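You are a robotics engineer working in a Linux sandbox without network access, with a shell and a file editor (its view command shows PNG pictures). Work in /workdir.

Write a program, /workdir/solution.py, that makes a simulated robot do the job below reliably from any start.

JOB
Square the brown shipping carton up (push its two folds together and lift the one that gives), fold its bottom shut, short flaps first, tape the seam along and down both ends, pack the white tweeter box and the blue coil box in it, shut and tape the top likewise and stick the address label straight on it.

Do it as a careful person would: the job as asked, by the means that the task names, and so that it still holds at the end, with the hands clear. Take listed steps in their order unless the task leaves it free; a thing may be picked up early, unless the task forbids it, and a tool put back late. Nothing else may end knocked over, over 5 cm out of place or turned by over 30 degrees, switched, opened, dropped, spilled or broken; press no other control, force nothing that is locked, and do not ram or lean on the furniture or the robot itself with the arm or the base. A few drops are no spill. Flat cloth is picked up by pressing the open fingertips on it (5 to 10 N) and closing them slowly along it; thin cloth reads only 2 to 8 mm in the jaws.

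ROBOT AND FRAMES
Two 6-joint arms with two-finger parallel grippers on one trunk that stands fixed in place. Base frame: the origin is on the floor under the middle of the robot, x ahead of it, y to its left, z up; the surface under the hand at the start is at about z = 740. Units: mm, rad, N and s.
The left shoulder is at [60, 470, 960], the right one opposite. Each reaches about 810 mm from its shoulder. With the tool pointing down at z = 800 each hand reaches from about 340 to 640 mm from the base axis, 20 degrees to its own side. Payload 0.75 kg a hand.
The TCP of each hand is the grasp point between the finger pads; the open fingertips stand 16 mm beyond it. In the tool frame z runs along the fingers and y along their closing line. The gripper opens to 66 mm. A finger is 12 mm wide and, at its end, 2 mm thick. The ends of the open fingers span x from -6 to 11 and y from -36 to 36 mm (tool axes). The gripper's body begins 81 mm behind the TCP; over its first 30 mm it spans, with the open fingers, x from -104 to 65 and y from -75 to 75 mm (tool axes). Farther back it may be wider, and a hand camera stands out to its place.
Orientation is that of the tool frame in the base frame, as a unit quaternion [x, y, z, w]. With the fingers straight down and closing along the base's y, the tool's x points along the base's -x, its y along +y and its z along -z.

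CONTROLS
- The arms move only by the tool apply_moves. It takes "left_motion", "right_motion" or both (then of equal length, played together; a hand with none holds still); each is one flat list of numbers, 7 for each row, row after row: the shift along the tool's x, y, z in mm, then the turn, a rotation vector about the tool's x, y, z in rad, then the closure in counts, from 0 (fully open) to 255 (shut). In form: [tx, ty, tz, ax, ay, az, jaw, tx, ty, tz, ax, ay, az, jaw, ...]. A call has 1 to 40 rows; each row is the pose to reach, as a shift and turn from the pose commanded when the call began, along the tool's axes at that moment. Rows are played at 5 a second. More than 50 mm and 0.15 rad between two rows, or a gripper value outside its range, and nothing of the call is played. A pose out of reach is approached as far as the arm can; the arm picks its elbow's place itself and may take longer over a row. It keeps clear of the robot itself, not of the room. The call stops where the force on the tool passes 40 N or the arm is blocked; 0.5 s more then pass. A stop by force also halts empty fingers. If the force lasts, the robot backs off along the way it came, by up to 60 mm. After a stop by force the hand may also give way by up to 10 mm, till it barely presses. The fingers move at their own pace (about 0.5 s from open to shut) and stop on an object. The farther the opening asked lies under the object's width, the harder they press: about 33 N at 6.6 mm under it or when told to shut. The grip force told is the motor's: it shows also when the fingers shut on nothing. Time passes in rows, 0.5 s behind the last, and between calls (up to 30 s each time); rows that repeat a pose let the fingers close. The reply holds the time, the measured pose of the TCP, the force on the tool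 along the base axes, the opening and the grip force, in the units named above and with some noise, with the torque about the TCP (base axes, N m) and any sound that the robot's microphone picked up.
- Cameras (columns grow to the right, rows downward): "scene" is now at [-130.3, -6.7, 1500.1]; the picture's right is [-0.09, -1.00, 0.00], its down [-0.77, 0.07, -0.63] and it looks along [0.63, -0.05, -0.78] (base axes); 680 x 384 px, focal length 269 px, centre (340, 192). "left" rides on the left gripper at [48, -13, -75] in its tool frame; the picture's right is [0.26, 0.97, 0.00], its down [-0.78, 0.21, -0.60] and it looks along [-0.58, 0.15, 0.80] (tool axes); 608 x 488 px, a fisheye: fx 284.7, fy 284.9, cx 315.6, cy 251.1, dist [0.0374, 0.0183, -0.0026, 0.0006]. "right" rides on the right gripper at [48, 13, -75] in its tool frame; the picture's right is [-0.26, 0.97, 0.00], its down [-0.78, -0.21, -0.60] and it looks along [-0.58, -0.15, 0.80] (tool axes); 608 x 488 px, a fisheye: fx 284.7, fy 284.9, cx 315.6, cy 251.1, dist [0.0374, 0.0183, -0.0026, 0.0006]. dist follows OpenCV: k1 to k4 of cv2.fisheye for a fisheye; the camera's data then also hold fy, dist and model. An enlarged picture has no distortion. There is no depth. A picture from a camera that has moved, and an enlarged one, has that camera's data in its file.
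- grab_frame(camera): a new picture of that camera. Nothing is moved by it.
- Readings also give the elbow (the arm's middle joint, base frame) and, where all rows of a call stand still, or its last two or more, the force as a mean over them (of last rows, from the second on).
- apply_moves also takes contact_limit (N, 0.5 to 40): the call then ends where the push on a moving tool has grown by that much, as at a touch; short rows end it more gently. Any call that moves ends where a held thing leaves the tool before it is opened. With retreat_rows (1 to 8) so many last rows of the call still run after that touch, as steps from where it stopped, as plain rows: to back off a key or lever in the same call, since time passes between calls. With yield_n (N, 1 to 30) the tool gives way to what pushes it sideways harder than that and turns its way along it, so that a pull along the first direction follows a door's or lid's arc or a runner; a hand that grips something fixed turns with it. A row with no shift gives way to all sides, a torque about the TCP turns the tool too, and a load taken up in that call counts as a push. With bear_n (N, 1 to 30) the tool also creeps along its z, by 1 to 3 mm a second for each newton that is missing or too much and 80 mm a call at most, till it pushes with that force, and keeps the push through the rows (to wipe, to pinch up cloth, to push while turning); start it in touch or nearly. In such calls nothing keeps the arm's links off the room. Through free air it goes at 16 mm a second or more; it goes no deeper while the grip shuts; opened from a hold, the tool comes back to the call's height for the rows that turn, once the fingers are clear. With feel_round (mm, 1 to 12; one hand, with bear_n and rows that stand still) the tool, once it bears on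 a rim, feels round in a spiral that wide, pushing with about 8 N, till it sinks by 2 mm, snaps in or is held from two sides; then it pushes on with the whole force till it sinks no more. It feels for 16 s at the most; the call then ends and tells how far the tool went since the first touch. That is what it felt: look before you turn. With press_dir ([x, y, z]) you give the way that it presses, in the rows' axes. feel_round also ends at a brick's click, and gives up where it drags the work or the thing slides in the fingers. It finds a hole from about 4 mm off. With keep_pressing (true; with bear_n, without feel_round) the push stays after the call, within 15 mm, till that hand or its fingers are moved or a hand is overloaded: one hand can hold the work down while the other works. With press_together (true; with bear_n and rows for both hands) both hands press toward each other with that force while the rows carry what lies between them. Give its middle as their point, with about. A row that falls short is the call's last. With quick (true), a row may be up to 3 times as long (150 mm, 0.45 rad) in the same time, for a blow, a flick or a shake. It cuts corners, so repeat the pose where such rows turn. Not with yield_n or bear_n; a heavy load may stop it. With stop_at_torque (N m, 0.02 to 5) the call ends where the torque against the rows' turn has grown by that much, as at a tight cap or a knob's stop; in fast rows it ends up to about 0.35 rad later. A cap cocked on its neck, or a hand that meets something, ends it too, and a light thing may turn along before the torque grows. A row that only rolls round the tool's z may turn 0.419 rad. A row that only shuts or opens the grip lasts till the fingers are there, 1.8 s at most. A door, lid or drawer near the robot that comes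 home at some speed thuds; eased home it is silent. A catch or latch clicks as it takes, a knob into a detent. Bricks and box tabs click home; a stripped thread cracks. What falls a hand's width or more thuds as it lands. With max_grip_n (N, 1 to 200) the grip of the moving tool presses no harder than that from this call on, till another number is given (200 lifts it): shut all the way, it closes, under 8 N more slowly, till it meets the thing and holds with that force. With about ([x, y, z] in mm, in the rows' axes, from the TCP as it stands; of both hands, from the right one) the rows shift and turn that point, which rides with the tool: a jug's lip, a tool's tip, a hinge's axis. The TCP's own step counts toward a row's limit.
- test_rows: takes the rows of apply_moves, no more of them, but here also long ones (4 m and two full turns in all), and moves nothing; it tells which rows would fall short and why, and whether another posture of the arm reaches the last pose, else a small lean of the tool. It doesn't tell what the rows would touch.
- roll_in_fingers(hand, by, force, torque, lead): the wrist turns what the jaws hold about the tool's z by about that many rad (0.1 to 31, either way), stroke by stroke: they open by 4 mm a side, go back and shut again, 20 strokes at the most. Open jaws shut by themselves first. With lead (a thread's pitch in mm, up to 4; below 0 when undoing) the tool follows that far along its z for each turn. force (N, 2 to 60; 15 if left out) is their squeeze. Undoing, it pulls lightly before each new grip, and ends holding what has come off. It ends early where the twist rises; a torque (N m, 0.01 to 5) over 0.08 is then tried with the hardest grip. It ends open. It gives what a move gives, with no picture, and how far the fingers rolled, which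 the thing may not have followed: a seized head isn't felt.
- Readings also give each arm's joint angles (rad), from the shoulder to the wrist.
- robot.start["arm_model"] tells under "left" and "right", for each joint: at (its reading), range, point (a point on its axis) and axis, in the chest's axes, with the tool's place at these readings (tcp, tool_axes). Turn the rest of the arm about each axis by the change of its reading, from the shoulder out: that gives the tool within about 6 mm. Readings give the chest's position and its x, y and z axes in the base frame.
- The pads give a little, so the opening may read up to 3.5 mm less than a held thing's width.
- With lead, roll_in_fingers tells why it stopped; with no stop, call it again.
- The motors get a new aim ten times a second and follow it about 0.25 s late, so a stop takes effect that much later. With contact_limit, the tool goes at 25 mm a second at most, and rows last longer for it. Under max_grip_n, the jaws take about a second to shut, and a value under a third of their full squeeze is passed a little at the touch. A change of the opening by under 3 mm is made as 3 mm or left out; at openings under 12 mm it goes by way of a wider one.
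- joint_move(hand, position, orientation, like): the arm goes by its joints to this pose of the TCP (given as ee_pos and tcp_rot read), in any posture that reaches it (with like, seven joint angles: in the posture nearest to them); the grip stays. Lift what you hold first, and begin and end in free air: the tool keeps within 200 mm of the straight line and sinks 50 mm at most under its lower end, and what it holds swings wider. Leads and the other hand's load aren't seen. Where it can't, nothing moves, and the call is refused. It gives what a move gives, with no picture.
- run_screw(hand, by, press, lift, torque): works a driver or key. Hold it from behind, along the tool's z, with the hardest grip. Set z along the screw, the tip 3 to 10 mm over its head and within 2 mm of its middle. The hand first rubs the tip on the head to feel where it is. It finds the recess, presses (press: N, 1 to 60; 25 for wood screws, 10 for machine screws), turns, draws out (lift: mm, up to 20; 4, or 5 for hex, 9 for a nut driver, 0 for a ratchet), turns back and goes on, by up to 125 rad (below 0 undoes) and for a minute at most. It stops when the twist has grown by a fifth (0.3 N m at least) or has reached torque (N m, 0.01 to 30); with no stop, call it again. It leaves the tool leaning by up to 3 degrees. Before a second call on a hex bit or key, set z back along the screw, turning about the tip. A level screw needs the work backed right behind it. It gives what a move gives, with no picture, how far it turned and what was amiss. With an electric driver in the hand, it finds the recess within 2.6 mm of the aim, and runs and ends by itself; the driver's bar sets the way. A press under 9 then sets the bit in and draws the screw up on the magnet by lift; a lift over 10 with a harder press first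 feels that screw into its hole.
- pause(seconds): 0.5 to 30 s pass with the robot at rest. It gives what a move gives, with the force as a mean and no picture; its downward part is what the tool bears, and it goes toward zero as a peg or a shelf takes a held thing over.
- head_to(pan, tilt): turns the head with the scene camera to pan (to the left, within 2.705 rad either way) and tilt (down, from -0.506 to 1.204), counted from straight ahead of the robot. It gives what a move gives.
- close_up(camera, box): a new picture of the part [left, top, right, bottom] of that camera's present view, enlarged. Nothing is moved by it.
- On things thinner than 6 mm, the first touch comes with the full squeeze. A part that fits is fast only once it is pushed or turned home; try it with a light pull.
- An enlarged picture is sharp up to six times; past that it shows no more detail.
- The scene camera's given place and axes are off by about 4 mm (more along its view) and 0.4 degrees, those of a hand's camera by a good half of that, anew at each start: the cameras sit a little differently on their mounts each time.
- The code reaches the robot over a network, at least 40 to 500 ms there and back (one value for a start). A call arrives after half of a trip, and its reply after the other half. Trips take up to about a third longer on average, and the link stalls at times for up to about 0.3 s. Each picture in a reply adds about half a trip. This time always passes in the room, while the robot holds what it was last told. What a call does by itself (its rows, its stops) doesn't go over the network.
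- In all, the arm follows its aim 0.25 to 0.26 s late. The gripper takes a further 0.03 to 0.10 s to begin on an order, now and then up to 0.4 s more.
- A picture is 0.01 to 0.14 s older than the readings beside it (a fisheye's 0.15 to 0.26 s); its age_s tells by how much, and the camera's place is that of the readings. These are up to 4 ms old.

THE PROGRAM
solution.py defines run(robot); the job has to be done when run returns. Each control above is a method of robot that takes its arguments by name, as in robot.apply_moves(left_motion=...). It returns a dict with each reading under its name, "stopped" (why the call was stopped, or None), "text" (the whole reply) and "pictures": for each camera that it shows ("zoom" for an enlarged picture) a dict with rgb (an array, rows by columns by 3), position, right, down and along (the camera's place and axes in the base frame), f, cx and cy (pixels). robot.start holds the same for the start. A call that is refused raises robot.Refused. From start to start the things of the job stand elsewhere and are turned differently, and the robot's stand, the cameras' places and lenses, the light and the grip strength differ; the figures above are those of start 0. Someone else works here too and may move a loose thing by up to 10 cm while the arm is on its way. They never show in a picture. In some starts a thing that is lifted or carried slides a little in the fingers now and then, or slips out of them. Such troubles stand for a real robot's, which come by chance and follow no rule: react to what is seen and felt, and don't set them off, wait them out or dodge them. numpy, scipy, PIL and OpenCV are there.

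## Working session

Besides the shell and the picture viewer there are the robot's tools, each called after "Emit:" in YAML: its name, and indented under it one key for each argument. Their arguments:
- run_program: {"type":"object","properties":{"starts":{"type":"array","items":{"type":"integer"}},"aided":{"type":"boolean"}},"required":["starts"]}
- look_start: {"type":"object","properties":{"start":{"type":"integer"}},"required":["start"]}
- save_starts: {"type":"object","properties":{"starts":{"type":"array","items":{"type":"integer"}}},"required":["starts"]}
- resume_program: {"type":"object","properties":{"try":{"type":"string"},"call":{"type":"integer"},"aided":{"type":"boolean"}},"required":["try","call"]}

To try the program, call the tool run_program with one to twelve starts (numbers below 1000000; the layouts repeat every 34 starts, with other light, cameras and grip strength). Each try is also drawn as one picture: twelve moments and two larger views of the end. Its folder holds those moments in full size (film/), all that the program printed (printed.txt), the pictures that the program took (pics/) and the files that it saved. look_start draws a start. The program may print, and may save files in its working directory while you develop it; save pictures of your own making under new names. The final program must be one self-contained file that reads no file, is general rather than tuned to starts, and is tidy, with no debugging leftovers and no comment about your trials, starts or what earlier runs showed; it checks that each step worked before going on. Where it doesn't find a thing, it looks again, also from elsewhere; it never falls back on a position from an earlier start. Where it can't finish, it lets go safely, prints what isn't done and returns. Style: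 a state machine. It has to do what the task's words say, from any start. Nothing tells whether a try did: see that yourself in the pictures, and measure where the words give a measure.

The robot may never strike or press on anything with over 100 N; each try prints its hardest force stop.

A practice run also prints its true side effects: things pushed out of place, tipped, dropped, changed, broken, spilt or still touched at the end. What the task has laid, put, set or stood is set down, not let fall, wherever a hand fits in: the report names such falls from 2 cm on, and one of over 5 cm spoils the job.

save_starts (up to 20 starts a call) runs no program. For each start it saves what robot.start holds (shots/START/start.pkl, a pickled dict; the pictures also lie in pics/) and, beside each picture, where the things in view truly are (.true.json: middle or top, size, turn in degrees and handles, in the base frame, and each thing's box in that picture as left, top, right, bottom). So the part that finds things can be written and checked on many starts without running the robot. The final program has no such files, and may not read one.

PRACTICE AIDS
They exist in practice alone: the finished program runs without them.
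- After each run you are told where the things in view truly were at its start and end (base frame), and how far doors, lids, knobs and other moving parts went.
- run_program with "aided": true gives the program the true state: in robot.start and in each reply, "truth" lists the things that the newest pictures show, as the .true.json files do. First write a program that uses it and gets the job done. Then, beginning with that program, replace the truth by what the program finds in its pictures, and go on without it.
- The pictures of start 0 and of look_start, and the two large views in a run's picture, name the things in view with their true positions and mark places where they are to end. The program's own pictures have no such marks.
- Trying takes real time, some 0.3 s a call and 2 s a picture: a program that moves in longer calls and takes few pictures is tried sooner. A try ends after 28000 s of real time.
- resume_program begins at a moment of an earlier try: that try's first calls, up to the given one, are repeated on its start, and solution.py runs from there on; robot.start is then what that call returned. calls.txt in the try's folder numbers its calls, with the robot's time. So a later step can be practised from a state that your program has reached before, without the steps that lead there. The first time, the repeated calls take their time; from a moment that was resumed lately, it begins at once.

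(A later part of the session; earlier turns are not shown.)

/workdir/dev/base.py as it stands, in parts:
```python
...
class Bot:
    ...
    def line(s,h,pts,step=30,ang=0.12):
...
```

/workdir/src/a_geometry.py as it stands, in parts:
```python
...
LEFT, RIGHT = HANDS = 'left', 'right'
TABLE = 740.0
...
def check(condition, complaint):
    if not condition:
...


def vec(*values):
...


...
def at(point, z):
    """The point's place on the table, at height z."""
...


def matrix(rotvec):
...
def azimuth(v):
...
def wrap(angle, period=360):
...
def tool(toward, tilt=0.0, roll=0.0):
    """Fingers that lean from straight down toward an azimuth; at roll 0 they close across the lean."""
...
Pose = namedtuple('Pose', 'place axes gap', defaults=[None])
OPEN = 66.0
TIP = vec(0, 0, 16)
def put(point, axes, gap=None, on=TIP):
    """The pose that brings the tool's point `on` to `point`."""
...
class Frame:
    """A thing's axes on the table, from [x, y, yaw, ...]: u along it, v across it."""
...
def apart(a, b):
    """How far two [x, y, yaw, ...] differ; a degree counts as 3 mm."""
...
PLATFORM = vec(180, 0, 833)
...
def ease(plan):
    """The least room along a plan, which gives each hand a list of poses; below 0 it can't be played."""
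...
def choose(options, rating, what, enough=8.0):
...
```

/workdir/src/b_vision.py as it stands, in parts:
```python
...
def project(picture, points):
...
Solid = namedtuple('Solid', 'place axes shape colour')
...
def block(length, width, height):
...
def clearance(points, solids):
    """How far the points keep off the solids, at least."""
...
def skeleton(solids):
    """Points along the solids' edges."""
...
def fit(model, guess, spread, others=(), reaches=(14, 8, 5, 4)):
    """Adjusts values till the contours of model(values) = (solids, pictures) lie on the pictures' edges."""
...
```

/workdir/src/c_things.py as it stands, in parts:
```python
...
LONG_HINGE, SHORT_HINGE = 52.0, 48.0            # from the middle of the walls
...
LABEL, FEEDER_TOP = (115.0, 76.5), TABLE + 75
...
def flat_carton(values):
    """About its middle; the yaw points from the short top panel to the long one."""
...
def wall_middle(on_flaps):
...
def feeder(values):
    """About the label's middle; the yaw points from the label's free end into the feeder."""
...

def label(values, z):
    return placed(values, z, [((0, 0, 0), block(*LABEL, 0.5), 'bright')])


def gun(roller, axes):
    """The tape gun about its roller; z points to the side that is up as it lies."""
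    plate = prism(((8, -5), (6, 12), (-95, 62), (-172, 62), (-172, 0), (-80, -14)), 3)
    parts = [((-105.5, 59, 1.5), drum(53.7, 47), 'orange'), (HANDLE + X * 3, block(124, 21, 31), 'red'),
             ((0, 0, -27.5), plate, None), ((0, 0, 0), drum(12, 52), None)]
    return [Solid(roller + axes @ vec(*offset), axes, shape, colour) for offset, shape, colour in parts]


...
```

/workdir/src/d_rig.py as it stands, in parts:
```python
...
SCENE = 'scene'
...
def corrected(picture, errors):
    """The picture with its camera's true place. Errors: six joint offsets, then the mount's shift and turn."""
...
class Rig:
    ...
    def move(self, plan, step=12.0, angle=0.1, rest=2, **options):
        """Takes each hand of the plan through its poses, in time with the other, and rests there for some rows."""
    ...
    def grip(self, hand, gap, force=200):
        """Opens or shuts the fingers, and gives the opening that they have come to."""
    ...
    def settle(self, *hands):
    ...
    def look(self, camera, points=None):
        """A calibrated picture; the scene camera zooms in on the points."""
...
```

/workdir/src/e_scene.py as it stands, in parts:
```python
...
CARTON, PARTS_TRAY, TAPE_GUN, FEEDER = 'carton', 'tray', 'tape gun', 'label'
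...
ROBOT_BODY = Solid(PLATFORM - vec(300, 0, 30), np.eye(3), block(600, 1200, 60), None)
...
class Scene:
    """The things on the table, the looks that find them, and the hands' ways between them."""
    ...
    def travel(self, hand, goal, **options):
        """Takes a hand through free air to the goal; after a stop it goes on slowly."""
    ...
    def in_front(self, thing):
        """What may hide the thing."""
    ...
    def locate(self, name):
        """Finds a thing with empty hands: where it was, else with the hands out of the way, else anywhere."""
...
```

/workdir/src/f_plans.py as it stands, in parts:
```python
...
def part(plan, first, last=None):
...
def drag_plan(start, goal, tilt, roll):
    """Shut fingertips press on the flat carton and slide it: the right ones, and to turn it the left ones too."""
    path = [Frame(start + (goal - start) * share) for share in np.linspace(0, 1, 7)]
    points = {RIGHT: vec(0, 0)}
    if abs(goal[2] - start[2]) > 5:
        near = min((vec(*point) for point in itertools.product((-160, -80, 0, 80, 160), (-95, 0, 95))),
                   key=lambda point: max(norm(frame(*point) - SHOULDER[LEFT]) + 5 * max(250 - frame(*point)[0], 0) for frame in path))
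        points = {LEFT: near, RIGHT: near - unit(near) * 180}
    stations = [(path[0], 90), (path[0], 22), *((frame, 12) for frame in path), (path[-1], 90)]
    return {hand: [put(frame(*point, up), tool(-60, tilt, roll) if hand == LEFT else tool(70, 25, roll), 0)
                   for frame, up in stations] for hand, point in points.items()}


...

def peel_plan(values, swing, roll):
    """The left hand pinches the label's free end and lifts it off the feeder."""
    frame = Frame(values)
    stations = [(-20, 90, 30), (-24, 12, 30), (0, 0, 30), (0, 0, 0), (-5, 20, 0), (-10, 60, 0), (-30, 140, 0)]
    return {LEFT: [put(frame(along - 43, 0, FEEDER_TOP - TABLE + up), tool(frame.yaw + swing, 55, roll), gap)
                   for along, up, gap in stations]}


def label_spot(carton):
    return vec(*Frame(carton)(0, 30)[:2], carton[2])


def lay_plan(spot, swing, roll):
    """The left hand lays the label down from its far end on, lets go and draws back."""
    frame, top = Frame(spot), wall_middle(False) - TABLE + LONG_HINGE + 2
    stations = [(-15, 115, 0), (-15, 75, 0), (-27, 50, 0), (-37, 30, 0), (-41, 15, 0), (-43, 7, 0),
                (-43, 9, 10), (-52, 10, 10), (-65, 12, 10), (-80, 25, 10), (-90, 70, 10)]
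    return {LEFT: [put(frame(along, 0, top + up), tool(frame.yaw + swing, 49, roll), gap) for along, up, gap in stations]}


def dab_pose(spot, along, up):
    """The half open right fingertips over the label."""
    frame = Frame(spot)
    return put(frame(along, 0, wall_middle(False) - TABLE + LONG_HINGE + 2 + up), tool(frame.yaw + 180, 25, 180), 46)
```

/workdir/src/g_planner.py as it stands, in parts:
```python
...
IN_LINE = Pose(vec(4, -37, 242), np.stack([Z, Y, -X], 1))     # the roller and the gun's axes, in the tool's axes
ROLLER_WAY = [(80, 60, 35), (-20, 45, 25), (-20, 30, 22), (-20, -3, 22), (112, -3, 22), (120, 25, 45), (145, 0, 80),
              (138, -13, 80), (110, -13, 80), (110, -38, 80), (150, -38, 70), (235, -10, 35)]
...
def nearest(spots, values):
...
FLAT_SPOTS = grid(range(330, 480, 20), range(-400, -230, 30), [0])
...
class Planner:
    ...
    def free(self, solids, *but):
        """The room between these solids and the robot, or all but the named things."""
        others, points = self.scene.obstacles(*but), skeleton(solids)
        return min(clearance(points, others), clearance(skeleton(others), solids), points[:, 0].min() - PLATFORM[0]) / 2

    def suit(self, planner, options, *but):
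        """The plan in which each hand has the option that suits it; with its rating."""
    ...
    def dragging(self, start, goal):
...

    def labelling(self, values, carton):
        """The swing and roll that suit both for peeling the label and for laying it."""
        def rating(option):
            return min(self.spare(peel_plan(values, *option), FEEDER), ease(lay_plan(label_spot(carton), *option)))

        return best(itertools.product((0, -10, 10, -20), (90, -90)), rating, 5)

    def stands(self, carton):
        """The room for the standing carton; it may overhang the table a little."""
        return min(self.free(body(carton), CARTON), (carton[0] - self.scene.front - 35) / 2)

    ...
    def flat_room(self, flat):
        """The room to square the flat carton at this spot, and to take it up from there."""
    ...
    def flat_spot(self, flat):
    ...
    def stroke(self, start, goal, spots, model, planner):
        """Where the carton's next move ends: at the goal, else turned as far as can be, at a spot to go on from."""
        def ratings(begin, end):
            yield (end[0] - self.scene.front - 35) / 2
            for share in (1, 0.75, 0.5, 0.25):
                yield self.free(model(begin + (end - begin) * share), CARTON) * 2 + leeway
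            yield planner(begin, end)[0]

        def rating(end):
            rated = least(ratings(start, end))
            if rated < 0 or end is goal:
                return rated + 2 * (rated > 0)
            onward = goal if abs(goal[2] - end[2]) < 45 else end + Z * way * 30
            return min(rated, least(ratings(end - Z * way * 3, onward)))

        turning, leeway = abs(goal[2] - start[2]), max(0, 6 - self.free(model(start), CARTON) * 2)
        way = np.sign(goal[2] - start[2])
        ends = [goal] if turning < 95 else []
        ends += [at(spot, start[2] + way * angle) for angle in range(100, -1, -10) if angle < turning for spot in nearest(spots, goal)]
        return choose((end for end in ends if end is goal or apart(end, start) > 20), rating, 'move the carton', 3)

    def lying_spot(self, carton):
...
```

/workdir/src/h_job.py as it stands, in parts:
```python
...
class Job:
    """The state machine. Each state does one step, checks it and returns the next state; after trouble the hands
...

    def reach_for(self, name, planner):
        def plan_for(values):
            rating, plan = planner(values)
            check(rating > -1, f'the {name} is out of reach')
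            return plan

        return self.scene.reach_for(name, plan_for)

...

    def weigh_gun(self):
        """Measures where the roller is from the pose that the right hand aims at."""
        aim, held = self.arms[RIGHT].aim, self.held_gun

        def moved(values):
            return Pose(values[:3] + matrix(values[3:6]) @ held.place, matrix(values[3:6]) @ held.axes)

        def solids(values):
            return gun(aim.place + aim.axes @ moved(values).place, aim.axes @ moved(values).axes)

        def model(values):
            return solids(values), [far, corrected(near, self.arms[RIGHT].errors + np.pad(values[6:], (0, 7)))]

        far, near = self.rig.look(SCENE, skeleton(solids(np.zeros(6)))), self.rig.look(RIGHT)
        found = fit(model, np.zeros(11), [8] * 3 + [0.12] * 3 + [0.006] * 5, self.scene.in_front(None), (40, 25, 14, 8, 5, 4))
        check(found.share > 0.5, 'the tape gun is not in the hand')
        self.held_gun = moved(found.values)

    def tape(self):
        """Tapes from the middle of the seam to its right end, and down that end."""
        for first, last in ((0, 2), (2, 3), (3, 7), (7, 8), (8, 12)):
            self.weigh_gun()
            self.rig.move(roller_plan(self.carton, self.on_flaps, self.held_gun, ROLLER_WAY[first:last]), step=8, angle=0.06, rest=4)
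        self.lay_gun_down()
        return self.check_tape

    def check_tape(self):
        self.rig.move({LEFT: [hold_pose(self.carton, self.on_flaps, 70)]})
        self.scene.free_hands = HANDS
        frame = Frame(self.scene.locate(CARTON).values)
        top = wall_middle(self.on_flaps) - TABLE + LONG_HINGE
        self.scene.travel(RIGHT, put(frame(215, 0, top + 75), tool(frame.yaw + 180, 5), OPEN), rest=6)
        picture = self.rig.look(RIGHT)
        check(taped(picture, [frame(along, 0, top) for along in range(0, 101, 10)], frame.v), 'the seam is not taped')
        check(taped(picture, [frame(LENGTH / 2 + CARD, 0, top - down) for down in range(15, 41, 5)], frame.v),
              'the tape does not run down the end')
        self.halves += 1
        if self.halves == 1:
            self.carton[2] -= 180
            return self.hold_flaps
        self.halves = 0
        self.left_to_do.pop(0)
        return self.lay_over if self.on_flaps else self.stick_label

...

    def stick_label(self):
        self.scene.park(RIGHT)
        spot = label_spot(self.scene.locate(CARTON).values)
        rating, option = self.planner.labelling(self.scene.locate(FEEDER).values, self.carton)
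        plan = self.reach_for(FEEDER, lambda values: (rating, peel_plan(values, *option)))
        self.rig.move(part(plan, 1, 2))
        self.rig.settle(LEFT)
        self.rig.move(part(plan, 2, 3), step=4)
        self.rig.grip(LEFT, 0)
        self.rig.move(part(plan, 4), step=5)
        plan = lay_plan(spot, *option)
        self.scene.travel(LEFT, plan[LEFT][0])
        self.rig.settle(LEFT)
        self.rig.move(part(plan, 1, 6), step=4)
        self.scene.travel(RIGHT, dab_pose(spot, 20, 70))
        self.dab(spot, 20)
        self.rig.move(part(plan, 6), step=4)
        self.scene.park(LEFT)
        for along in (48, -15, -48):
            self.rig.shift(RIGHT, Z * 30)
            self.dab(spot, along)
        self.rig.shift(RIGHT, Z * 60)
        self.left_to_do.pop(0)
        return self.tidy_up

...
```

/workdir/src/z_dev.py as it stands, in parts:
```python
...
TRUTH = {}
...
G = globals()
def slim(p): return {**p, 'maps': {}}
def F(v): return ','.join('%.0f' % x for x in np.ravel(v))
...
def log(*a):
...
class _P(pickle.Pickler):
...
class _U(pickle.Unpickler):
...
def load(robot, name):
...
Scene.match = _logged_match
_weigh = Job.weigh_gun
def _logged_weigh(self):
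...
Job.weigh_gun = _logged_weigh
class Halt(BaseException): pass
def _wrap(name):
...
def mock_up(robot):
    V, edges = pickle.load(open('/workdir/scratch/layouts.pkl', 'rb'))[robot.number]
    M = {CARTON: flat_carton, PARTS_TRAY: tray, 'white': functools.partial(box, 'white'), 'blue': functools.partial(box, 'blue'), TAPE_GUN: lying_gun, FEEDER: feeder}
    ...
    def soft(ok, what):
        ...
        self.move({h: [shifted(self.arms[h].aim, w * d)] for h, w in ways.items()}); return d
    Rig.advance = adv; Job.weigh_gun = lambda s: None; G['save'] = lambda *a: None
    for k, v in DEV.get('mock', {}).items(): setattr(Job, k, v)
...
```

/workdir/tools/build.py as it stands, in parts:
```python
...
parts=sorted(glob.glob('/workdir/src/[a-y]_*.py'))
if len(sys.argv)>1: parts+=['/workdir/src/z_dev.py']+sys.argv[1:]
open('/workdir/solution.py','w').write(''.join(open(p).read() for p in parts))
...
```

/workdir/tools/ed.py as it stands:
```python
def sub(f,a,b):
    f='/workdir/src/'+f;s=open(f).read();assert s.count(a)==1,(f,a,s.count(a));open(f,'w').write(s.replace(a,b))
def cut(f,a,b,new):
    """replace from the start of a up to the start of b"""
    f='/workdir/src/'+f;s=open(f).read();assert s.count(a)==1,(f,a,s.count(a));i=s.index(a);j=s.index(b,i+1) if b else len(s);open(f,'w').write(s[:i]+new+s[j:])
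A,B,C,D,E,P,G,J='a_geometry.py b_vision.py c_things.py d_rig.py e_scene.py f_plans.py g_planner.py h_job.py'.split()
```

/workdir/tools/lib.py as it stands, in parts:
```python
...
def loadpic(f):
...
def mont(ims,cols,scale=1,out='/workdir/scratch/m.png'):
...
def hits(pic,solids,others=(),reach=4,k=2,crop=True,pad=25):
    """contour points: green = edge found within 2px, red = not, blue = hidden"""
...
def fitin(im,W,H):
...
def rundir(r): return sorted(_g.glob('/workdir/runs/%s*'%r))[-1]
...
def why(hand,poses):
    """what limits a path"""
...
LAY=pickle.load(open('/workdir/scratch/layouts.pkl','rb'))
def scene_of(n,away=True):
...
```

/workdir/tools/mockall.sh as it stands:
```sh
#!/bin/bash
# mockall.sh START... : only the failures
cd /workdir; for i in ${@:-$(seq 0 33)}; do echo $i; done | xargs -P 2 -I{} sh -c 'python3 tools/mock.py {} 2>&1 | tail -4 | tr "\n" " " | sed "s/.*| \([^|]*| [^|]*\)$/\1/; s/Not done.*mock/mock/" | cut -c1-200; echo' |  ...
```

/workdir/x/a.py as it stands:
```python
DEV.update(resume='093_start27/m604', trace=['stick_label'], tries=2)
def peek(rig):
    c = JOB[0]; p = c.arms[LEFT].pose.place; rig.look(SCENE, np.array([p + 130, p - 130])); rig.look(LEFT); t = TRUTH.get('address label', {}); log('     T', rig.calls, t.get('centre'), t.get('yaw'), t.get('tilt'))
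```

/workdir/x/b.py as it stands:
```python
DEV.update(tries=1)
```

```bash
cd /workdir/tools; python3 - <<'E'
from ed import *
sub(G,'''        ends = [goal] if turning < 95 else []
        ends += [at(spot, start[2] + way * angle) for angle in range(100, -1, -10) if angle < turning for spot in nearest(spots, goal)]
        return choose((end for end in ends if end is goal or apart(end, start) > 20), rating, 'move the carton', 3)
''','''        ends = [at(spot, start[2] + way * angle) for angle in (*np.arange(min(turning, 100), 0, -10), 0) for spot in nearest(spots, goal)]
        return choose([goal] * int(turning < 95) + [end for end in ends if apart(end, start) > 20], rating, 'move the carton', 3)
''')
E
cd ..; cat > scratch/t23.py <<'E'
import sys; sys.path.insert(0,'/workdir/tools')
from lib import *
np.set_printoptions(precision=0)
for n in map(int,sys.argv[1:]):
    sc,pl=scene_of(n);c=sc.things[CARTON];t=time.time();s=''
    try:
        for k in range(7):
            if pl.flat_room(c.values)>3: break
            g=pl.flat_spot(c.values);e=pl.stroke(c.values,g,FLAT_SPOTS,flat_carton,pl.dragging);s+=' %s(%.0f)'%(e,pl.dragging(c.values,e)[0]);c.values=e+vec(0,0,-2*np.sign(e[2]-c.values[2]))
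    except Trouble as e: s+=str(e)
    print(n,LAY[n][0][CARTON],s,'%.0fs'%(time.time()-t))
E
python3 scratch/t23.py 11 12 19 20 26 29 1 15
```

```text
11 [ 416. -413.  -98.] there is no room to move the carton 6s
12 [ 385. -294.   85.] there is no room to move the carton 3s
19 [ 508. -414. -101.] there is no room to move the carton 9s
20 [ 392. -388. -105.] there is no room to move the carton 5s
26 [ 367. -429. -111.] there is no room to move the carton 5s
29 [ 451. -366.  -96.] there is no room to move the carton 6s
1 [ 454. -299.   16.]  [ 430. -250.   16.](16) [ 410. -250.   10.](7) [ 410. -280.  -40.](4) [ 410. -300.  -80.](4) 19s
15 [ 401. -361. -127.]  [ 390. -310. -127.](15) [ 390. -320.  -90.](6) 7s
```

```bash
cd /workdir; cat > scratch/t24.py <<'E'
import sys; sys.path.insert(0,'/workdir/tools')
from lib import *
np.set_printoptions(precision=0)
for n in map(int,sys.argv[1:]):
    sc,pl=scene_of(n);c=sc.things[CARTON];g=pl.flat_spot(c.values);print(n,c.values,'goal',g,'free',round(pl.free(flat_carton(c.values),CARTON)))
    for a,b in ((c.values,g),(c.values,at(g,c.values[2])),(vec(390,-280,c.values[2]),vec(390,-280,g[2])),(vec(390,-280,g[2]),g)):
        r,p=pl.dragging(a,b);print('  ',a,b,round(r),[why(h,p[h]) for h in p],[round(pl.free(flat_carton(a+(b-a)*s),CARTON)) for s in (.25,.5,.75,1)])
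E
python3 scratch/t24.py 11 19 20 26 29
```

```text
11 [ 416. -413.  -98.] goal [ 350. -340.  -90.] free 8
   [ 416. -413.  -98.] [ 350. -340.  -90.] -60 ['-60 q3lo@1', ' 14 q5lo@7'] [16, 25, 27, 22]
   [ 416. -413.  -98.] [ 350. -340.  -98.] 14 [' 14 q5lo@7'] [16, 25, 18, 10]
   [ 390. -280.  -98.] [ 390. -280.  -90.] 8 ['  8 plat@7', ' 13 q5lo@7'] [13, 10, 8, 10]
   [ 390. -280.  -90.] [ 350. -340.  -90.] 13 [' 13 q5lo@2'] [15, 21, 27, 22]
19 [ 508. -414. -101.] goal [ 350. -340.  -90.] free 0
   [ 508. -414. -101.] [ 350. -340.  -90.] -139 ['-139 q3lo@1', ' 14 q5lo@7'] [23, 34, 37, 22]
   [ 508. -414. -101.] [ 350. -340. -101.] 14 [' 14 q5lo@7'] [18, 27, 25, 5]
   [ 390. -280. -101.] [ 390. -280.  -90.] 8 ['  8 plat@7', ' 13 q5lo@7'] [14, 11, 9, 6]
   [ 390. -280.  -90.] [ 350. -340.  -90.] 13 [' 13 q5lo@2'] [13, 21, 27, 22]
20 [ 392. -388. -105.] goal [ 350. -340.  -90.] free 1
   [ 392. -388. -105.] [ 350. -340.  -90.] -7 [' -7 plat@7', ' 14 q5lo@7'] [9, 18, 21, 22]
   [ 392. -388. -105.] [ 350. -340. -105.] 14 [' 14 q5lo@7'] [5, 10, 6, 1]
   [ 390. -280. -105.] [ 390. -280.  -90.] 8 ['  8 plat@7', ' 13 q5lo@7'] [18, 18, 15, 13]
   [ 390. -280.  -90.] [ 350. -340.  -90.] 13 [' 13 q5lo@2'] [20, 28, 27, 22]
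26 [ 367. -429. -111.] goal [ 350. -340.  -90.] free 2
   [ 367. -429. -111.] [ 350. -340.  -90.] -63 ['-63 q3lo@1', ' 14 q5lo@7'] [6, 11, 16, 22]
   [ 367. -429. -111.] [ 350. -340. -111.] 14 [' 14 q5lo@7'] [0, -2, -4, -7]
   [ 390. -280. -111.] [ 390. -280.  -90.] 0 ['  8 plat@7', ' 13 q5lo@7'] [15, 20, 23, 21]
   [ 390. -280.  -90.] [ 350. -340.  -90.] 13 [' 13 q5lo@2'] [28, 32, 27, 22]
29 [ 451. -366.  -96.] goal [ 350. -340.  -90.] free 0
   [ 451. -366.  -96.] [ 350. -340.  -90.] -7 [' -7 plat@7', ' 14 q5lo@7'] [14, 29, 32, 22]
   [ 451. -366.  -96.] [ 350. -340.  -96.] 14 [' 14 q5lo@7'] [12, 24, 26, 13]
   [ 390. -280.  -96.] [ 390. -280.  -90.] 8 ['  8 plat@7', ' 13 q5lo@7'] [20, 19, 20, 19]
   [ 390. -280.  -90.] [ 350. -340.  -90.] 13 [' 13 q5lo@2'] [25, 32, 27, 22]
```

```bash
cd /workdir/tools; python3 - <<'E'
from ed import *
sub(G,'''            onward = goal if abs(goal[2] - end[2]) < 45 else end + Z * way * 30
''','''            onward = goal if abs(goal[2] - end[2]) < 1 else end + Z * np.clip(goal[2] - end[2], -30, 30)
''')
E
cd ..; python3 scratch/t23.py 11 12 19 20 26 29 | cut -c1-200; python3 scratch/t24.py 12 | head -3
```

```text
11 [ 416. -413.  -98.]  [ 390. -340.  -98.](17) [ 390. -340.  -90.](6) 6s
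12 [ 385. -294.   85.] there is no room to move the carton 3s
19 [ 508. -414. -101.]  [ 390. -340. -100.](17) [ 390. -340.  -90.](6) [ 350. -340.  -90.](14) 7s
20 [ 392. -388. -105.]  [ 390. -340. -100.](17) [ 390. -340.  -90.](6) 4s
26 [ 367. -429. -111.]  [ 390. -340. -110.](17) [ 390. -340.  -90.](6) 5s
29 [ 451. -366.  -96.]  [ 330. -340.  -96.](13) 4s
12 [ 385. -294.   85.] goal [ 370. -300.  -90.] free 32/workdir/src/a_geometry.py:43: RuntimeWarning: invalid value encountered in divide
  return np.asarray(v, float) / norm(v)
Traceback (most recent call last):
  File "/workdir/scratch/t24.py", line 7, in <module>
    r,p=pl.dragging(a,b);print('  ',a,b,round(r),[why(h,p[h]) for h in p],[round(pl.free(flat_carton(a+(b-a)*s),CARTON)) for s in (.25,.5,.75,1)])
        ~~~~~~~~~~~^^^^^
  File "/workdir/src/g_planner.py", line 54, in dragging
    return self.suit(functools.partial(drag_plan, start, goal), itertools.product((33, 42), (90, -90)), CARTON)
           ~~~~~~~~~^^^^^^^^^^^^^^^^^^^^^^^^^^^^^^^^^^^^^^^^^^^^^^^^^^^^^^^^^^^^^^^^^^^^^^^^^^^^^^^^^^^^^^^^^^^
  File "/workdir/src/g_planner.py", line 46, in suit
    rated = {hand: best((plan[hand] for plan in plans), lambda poses: self.spare({hand: poses}, *but)) for hand in plans[0]}
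                   ~~~~^^^^^^^^^^^^^^^^^^^^^^^^^^^^^^^^^^^^^^^^^^^^^^^^^^^^^^^^^^^^^^^^^^^^^^^^^^^^^^^
  File "/workdir/src/a_geometry.py", line 226, in best
    found = max(found, (rating(option), option), key=lambda rated: rated[0])
                        ~~~~~~^^^^^^^^
  File "/workdir/src/g_planner.py", line 46, in <lambda>
    rated = {hand: best((plan[hand] for plan in plans), lambda poses: self.spare({hand: poses}, *but)) for hand in plans[0]}
                                                                      ~~~~~~~~~~^^^^^^^^^^^^^^^^^^^^^
  File "/workdir/src/g_planner.py", line 35, in spare
    points = np.vstack([hull(pose) for poses in plan.values() for pose in filled(poses)])
                                                                          ~~~~~~^^^^^^^
  File "/workdir/src/a_geometry.py", line 207, in filled
    n = steps(a, b, 40, 0.2)
  File "/workdir/src/a_geometry.py", line 135, in steps
    return int(np.ceil(max(norm(b.place - a.place) / length, norm(rotvec(a.axes.T @ b.axes)) / angle, 1e-6)))
ValueError: cannot convert float NaN to integer
```

```bash
cd /workdir/tools; python3 - <<'E'
from ed import *
sub(P,"near = min((vec(*point) for point in itertools.product((-160, -80, 0, 80, 160), (-95, 0, 95))),","near = min((vec(*point) for point in itertools.product((-160, -80, 0, 80, 160), (-95, 0, 95)) if any(point)),")
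E
cd ..; cat > scratch/top.py <<'E'
import sys; sys.path.insert(0,'/workdir/tools')
from lib import *
ims=[]
for n in map(int,sys.argv[1:]):
    p=loadpic(f'/workdir/shots/{n}/pics/000_scene.png')
    xs=np.arange(850,150,-2.);ys=np.arange(300,-900,-2.)
    g=np.stack(np.meshgrid(xs,ys,[740.],indexing='ij'),-1).reshape(-1,3);px=project(p,g).reshape(len(xs),len(ys),2).astype(np.float32)
    im=cv2.remap(p['rgb'][:,:,::-1],px[...,0]-.5,px[...,1]-.5,cv2.INTER_CUBIC)
    for x in range(200,850,100): cv2.line(im,(0,(850-x)//2),(600,(850-x)//2),(0,255,0),1);cv2.putText(im,str(x),(0,(850-x)//2-2),0,.35,(0,255,255))
    for y in range(200,-900,-200): cv2.line(im,((300-y)//2,0),((300-y)//2,350),(0,255,0),1);cv2.putText(im,str(y),((300-y)//2,10),0,.35,(0,255,255))
    cv2.putText(im,str(n),(570,340),0,.6,(0,0,255),2);ims.append(im)
mont(ims,3)
E
python3 scratch/top.py 12 4 2 5 24 15
```

```text
(no output)
```

View /workdir/scratch/m.png

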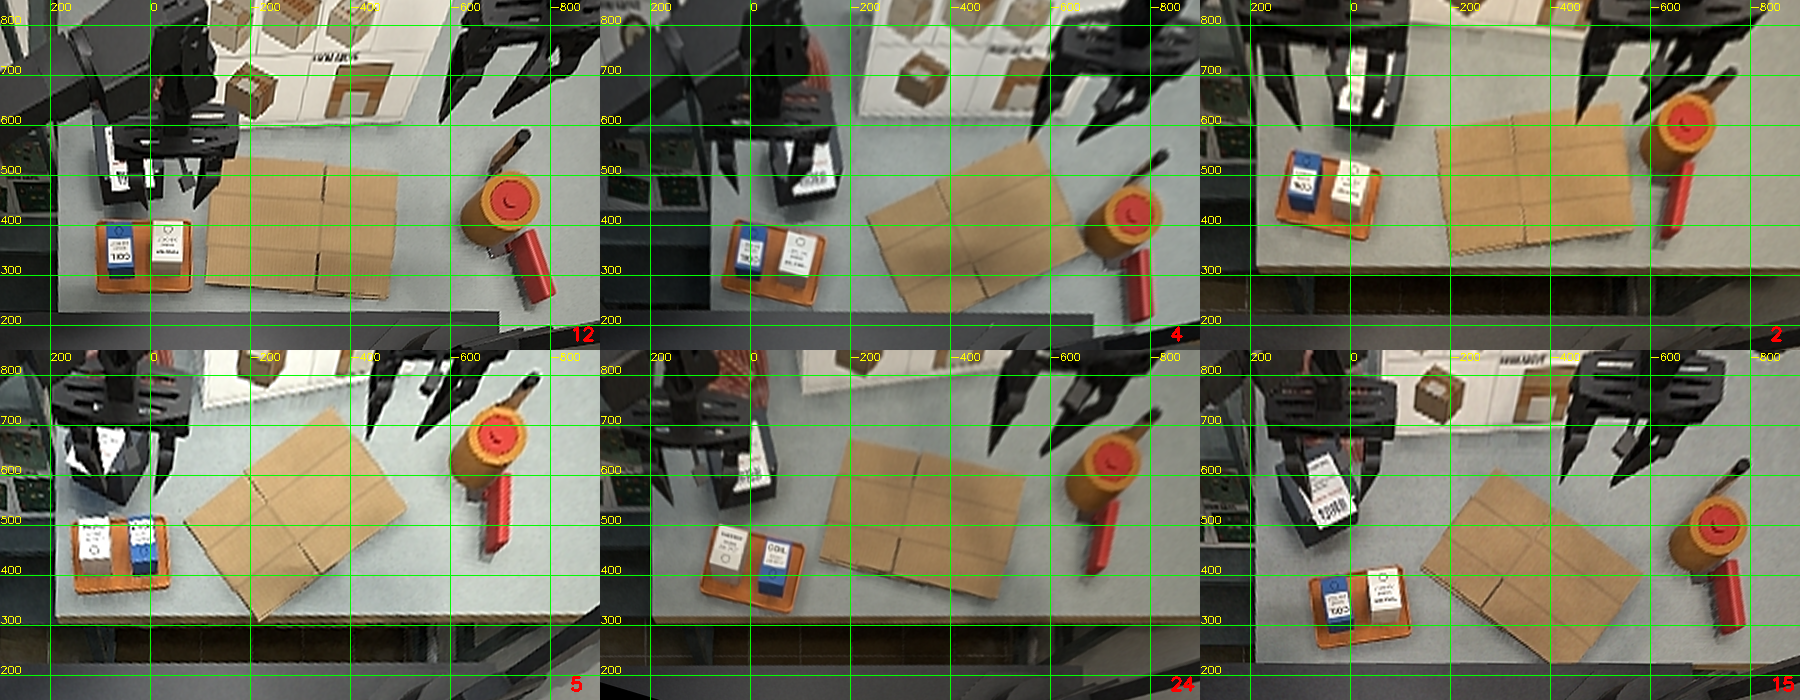

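```bash
cd /workdir/tools; python3 - <<'E'
from ed import *
cut(C,'def label(values, z):','def gun(','''def label(middle, axes):
    return [Solid(middle, axes, block(*LABEL, 0.5), 'bright')]


''')
cut(P,'def peel_plan(','def label_spot','''def peel_plan(values, swing, tilt, roll):
    """The left hand pinches the label's free end and lifts it off the feeder."""
    frame = Frame(values)
    stations = [(-20, 90, 30), (-24, 12, 30), (0, 0, 30), (0, 0, 0), (-5, 20, 0), (-10, 60, 0), (-30, 140, 0)]
    return {LEFT: [put(frame(along - 43, 0, FEEDER_TOP - TABLE + up), tool(frame.yaw + swing, tilt, roll), gap)
                   for along, up, gap in stations]}


''')
cut(P,'def lay_plan(','def dab_pose','''def lay_plan(spot, held, roll):
    """The left hand lays the label down straight, from its far end on, lets go and draws back."""
    frame, top = Frame(spot), wall_middle(False) - TABLE + LONG_HINGE + 2
    axes = tool(frame.yaw, 49, roll) @ matrix(np.cross(held.axes[:, 1], X))
    stations = [(-15, 115, 0), (-15, 75, 0), (-27, 50, 0), (-37, 30, 0), (-41, 15, 0), (-43, 7, 0),
                (-43, 9, 10), (-52, 10, 10), (-65, 12, 10), (-80, 25, 10), (-90, 70, 10)]
    pinched = TIP + X * (held.place - held.axes[:, 0] * 43)[0]
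    return {LEFT: [put(frame(along, 0, top + up), axes, gap, pinched) for along, up, gap in stations]}


def view_pose(carton, on_flaps):
    """The right hand's camera looks along the carton's top, and at its right end."""
    frame = Frame(carton)
    return put(frame(215, 0, wall_middle(on_flaps) - TABLE + LONG_HINGE + 75), tool(frame.yaw + 180, 5), OPEN)


''')
sub(G,"ROLLER_WAY = ","""PINCHED = Pose(TIP + Z * 43, np.stack([Z, X, Y], 1))           # the label's middle and axes, in the tool's axes
ROLLER_WAY = """)
sub(G,"return min(clearance(points, others), clearance(skeleton(others), solids), points[:, 0].min() - PLATFORM[0]) / 2","return min(clearance(points, [*others, ROBOT_BODY]), clearance(skeleton(others), solids)) / 2")
cut(G,'    def labelling(','    def stands','''    def peeling(self, values, roll):
        options = itertools.product((0, -10, 10, -20, -30, -40), (55, 47), [roll])
        return self.suit(functools.partial(peel_plan, values), options, FEEDER)

''')
cut(J,'    def weigh_gun(self):','    def tape(self)','')
sub(J,"            self.weigh_gun()\n","""            check(self.arms[RIGHT].gap > 15, 'the tape gun is not in the hand')
            self.held_gun = self.scene.measure(RIGHT, self.held_gun, gun)
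""")
sub(E,'''    def reach_for(self, name, planner):''','''    def measure(self, hand, held, solids_at):
        """Where a held thing is from the pose that the hand aims at, as the scene camera and the right one see it."""
        aim, errors = self.rig.arms[hand].aim, self.rig.arms[RIGHT].errors

        def moved(values):
            return Pose(values[:3] + matrix(values[3:6]) @ held.place, matrix(values[3:6]) @ held.axes)

        def solids(values):
            return solids_at(aim.place + aim.axes @ moved(values).place, aim.axes @ moved(values).axes)

        def model(values):
            return solids(values), [far, corrected(near, errors + np.pad(values[6:], (0, 7)))]

        far, near = self.rig.look(SCENE, skeleton(solids(np.zeros(6)))), self.rig.look(RIGHT)
        found = fit(model, np.zeros(11), [8] * 3 + [0.12] * 3 + [0.006] * 5, self.in_front(None), (40, 25, 14, 8, 5, 4))
        check(found.share > 0.35 and found.count >= 20, f'the {hand} hand has lost what it held')
        return moved(found.values)

    def reach_for(self, name, planner):''')
sub(J,'''        self.scene.travel(RIGHT, put(frame(215, 0, top + 75), tool(frame.yaw + 180, 5), OPEN), rest=6)
''','''        self.scene.travel(RIGHT, view_pose(self.carton, self.on_flaps), rest=6)
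''')
cut(J,'    def stick_label(self):','        self.scene.travel(RIGHT, dab_pose','''    def stick_label(self):
        spot = label_spot(self.scene.locate(CARTON).values)
        self.scene.travel(RIGHT, view_pose(spot, False))
        feeder_at = self.scene.locate(FEEDER).values
        roll = choose((90, -90), lambda roll: min(ease(lay_plan(spot, PINCHED, roll)), self.planner.peeling(feeder_at, roll)[0]),
                      'take the label', 4)
        plan = self.reach_for(FEEDER, lambda values: self.planner.peeling(values, roll))
        self.rig.move(part(plan, 1, 2))
        self.rig.settle(LEFT)
        self.rig.move(part(plan, 2, 3), step=4)
        self.rig.grip(LEFT, 0)
        self.rig.move(part(plan, 4), step=5)
        self.scene.travel(LEFT, lay_plan(spot, PINCHED, roll)[LEFT][0])
        self.scene.travel(RIGHT, view_pose(spot, False))
        held = PINCHED
        for _ in range(2):
            self.rig.settle(LEFT)
            held = self.scene.measure(LEFT, held, label)
            plan = lay_plan(spot, held, roll)
            self.rig.move(part(plan, 0, 1), rest=4)
        self.rig.move(part(plan, 1, 6), step=4)
''')
cut('z_dev.py','_weigh = Job.weigh_gun','class Halt','''_measure = Scene.measure
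def _logged_measure(self, hand, held, solids_at):
    G['fit'] = (lambda *a, **k: FITS.append((a, _fit(*a, **k))) or FITS[-1][1])
    try: held = _measure(self, hand, held, solids_at); return held
    finally:
        G['fit'] = _fit; aim, h = self.rig.arms[hand].aim, held; A = aim.axes @ h.axes; r = aim.place + aim.axes @ h.place; (a, f) = FITS.pop()
        s = '  %s %d %.2f/%d in %s at %s lean %.0f side %.0f' % (solids_at.__name__, self.rig.calls, f.share, f.count, F(h.place), F(r), np.degrees(np.arccos(-A[2, 0])), np.degrees(np.arcsin(A[2, 2 if hand == RIGHT else 1])))
        g = TRUTH.get('red tape gun') if hand == RIGHT else None
        if g: s += ' err %s' % F(r + A @ vec(-141.5, 50.5, 0) - g['centre'])
        if hand == LEFT: g = TRUTH.get('address label', {}); s += ' az %.1f T %s %s %s' % (wrap(azimuth(A[:, 1]), 180), g.get('centre'), g.get('yaw'), g.get('tilt'))
        log(s); solids, pics = a[0](f.values)
        with open('held%d.pkl' % self.rig.calls, 'wb') as o:
            p = _P(o); p.robot = self.rig.robot; p.dump((solids, [{**slim(q), 'rgb': cv2.imencode('.png', q['rgb'])[1]} for q in pics], a[3], f))
_fit, FITS = fit, []
Scene.measure = _logged_measure
''')
sub('z_dev.py',"Job.weigh_gun = lambda s: None;","Scene.measure = lambda s, hand, held, m: held;")
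E
cd ..; cat > tools/sh.py <<'E'
"""sh.py RUN N...: show saved in-hand fits"""
import sys; sys.path.insert(0,'/workdir/tools')
from lib import *
from lib import _U
ims=[]
for n in sys.argv[2:]:
    solids,pics,others,f=_U(open('%s/held%s.pkl'%(rundir(sys.argv[1]),n),'rb')).load()
    for p in pics: p['rgb']=cv2.imdecode(p['rgb'],1);ims.append(fitin(hits(p,solids,others,k=3),500,400))
mont(ims,4)
E
echo "DEV.update(resume='098_start27/m780', stop=['tidy_up2'])" > x/a.py; python3 tools/build.py x/b.py; tools/mockall.sh 27 15 21 12;  python3 tools/build.py x/a.py
```

```text
stick_label2 295 | stick_label: there is no room to take the label mock 27 calls 298 rows 4373 pics 5 
stick_label2 297 | stick_label: there is no room to take the label mock 15 calls 300 rows 4513 pics 5 
stick_label2 300 | stick_label: there is no room to take the label mock 21 calls 303 rows 4515 pics 5 
stick_label2 318 | stick_label: there is no room to take the label mock 12 calls 321 rows 4682 pics 5  
```

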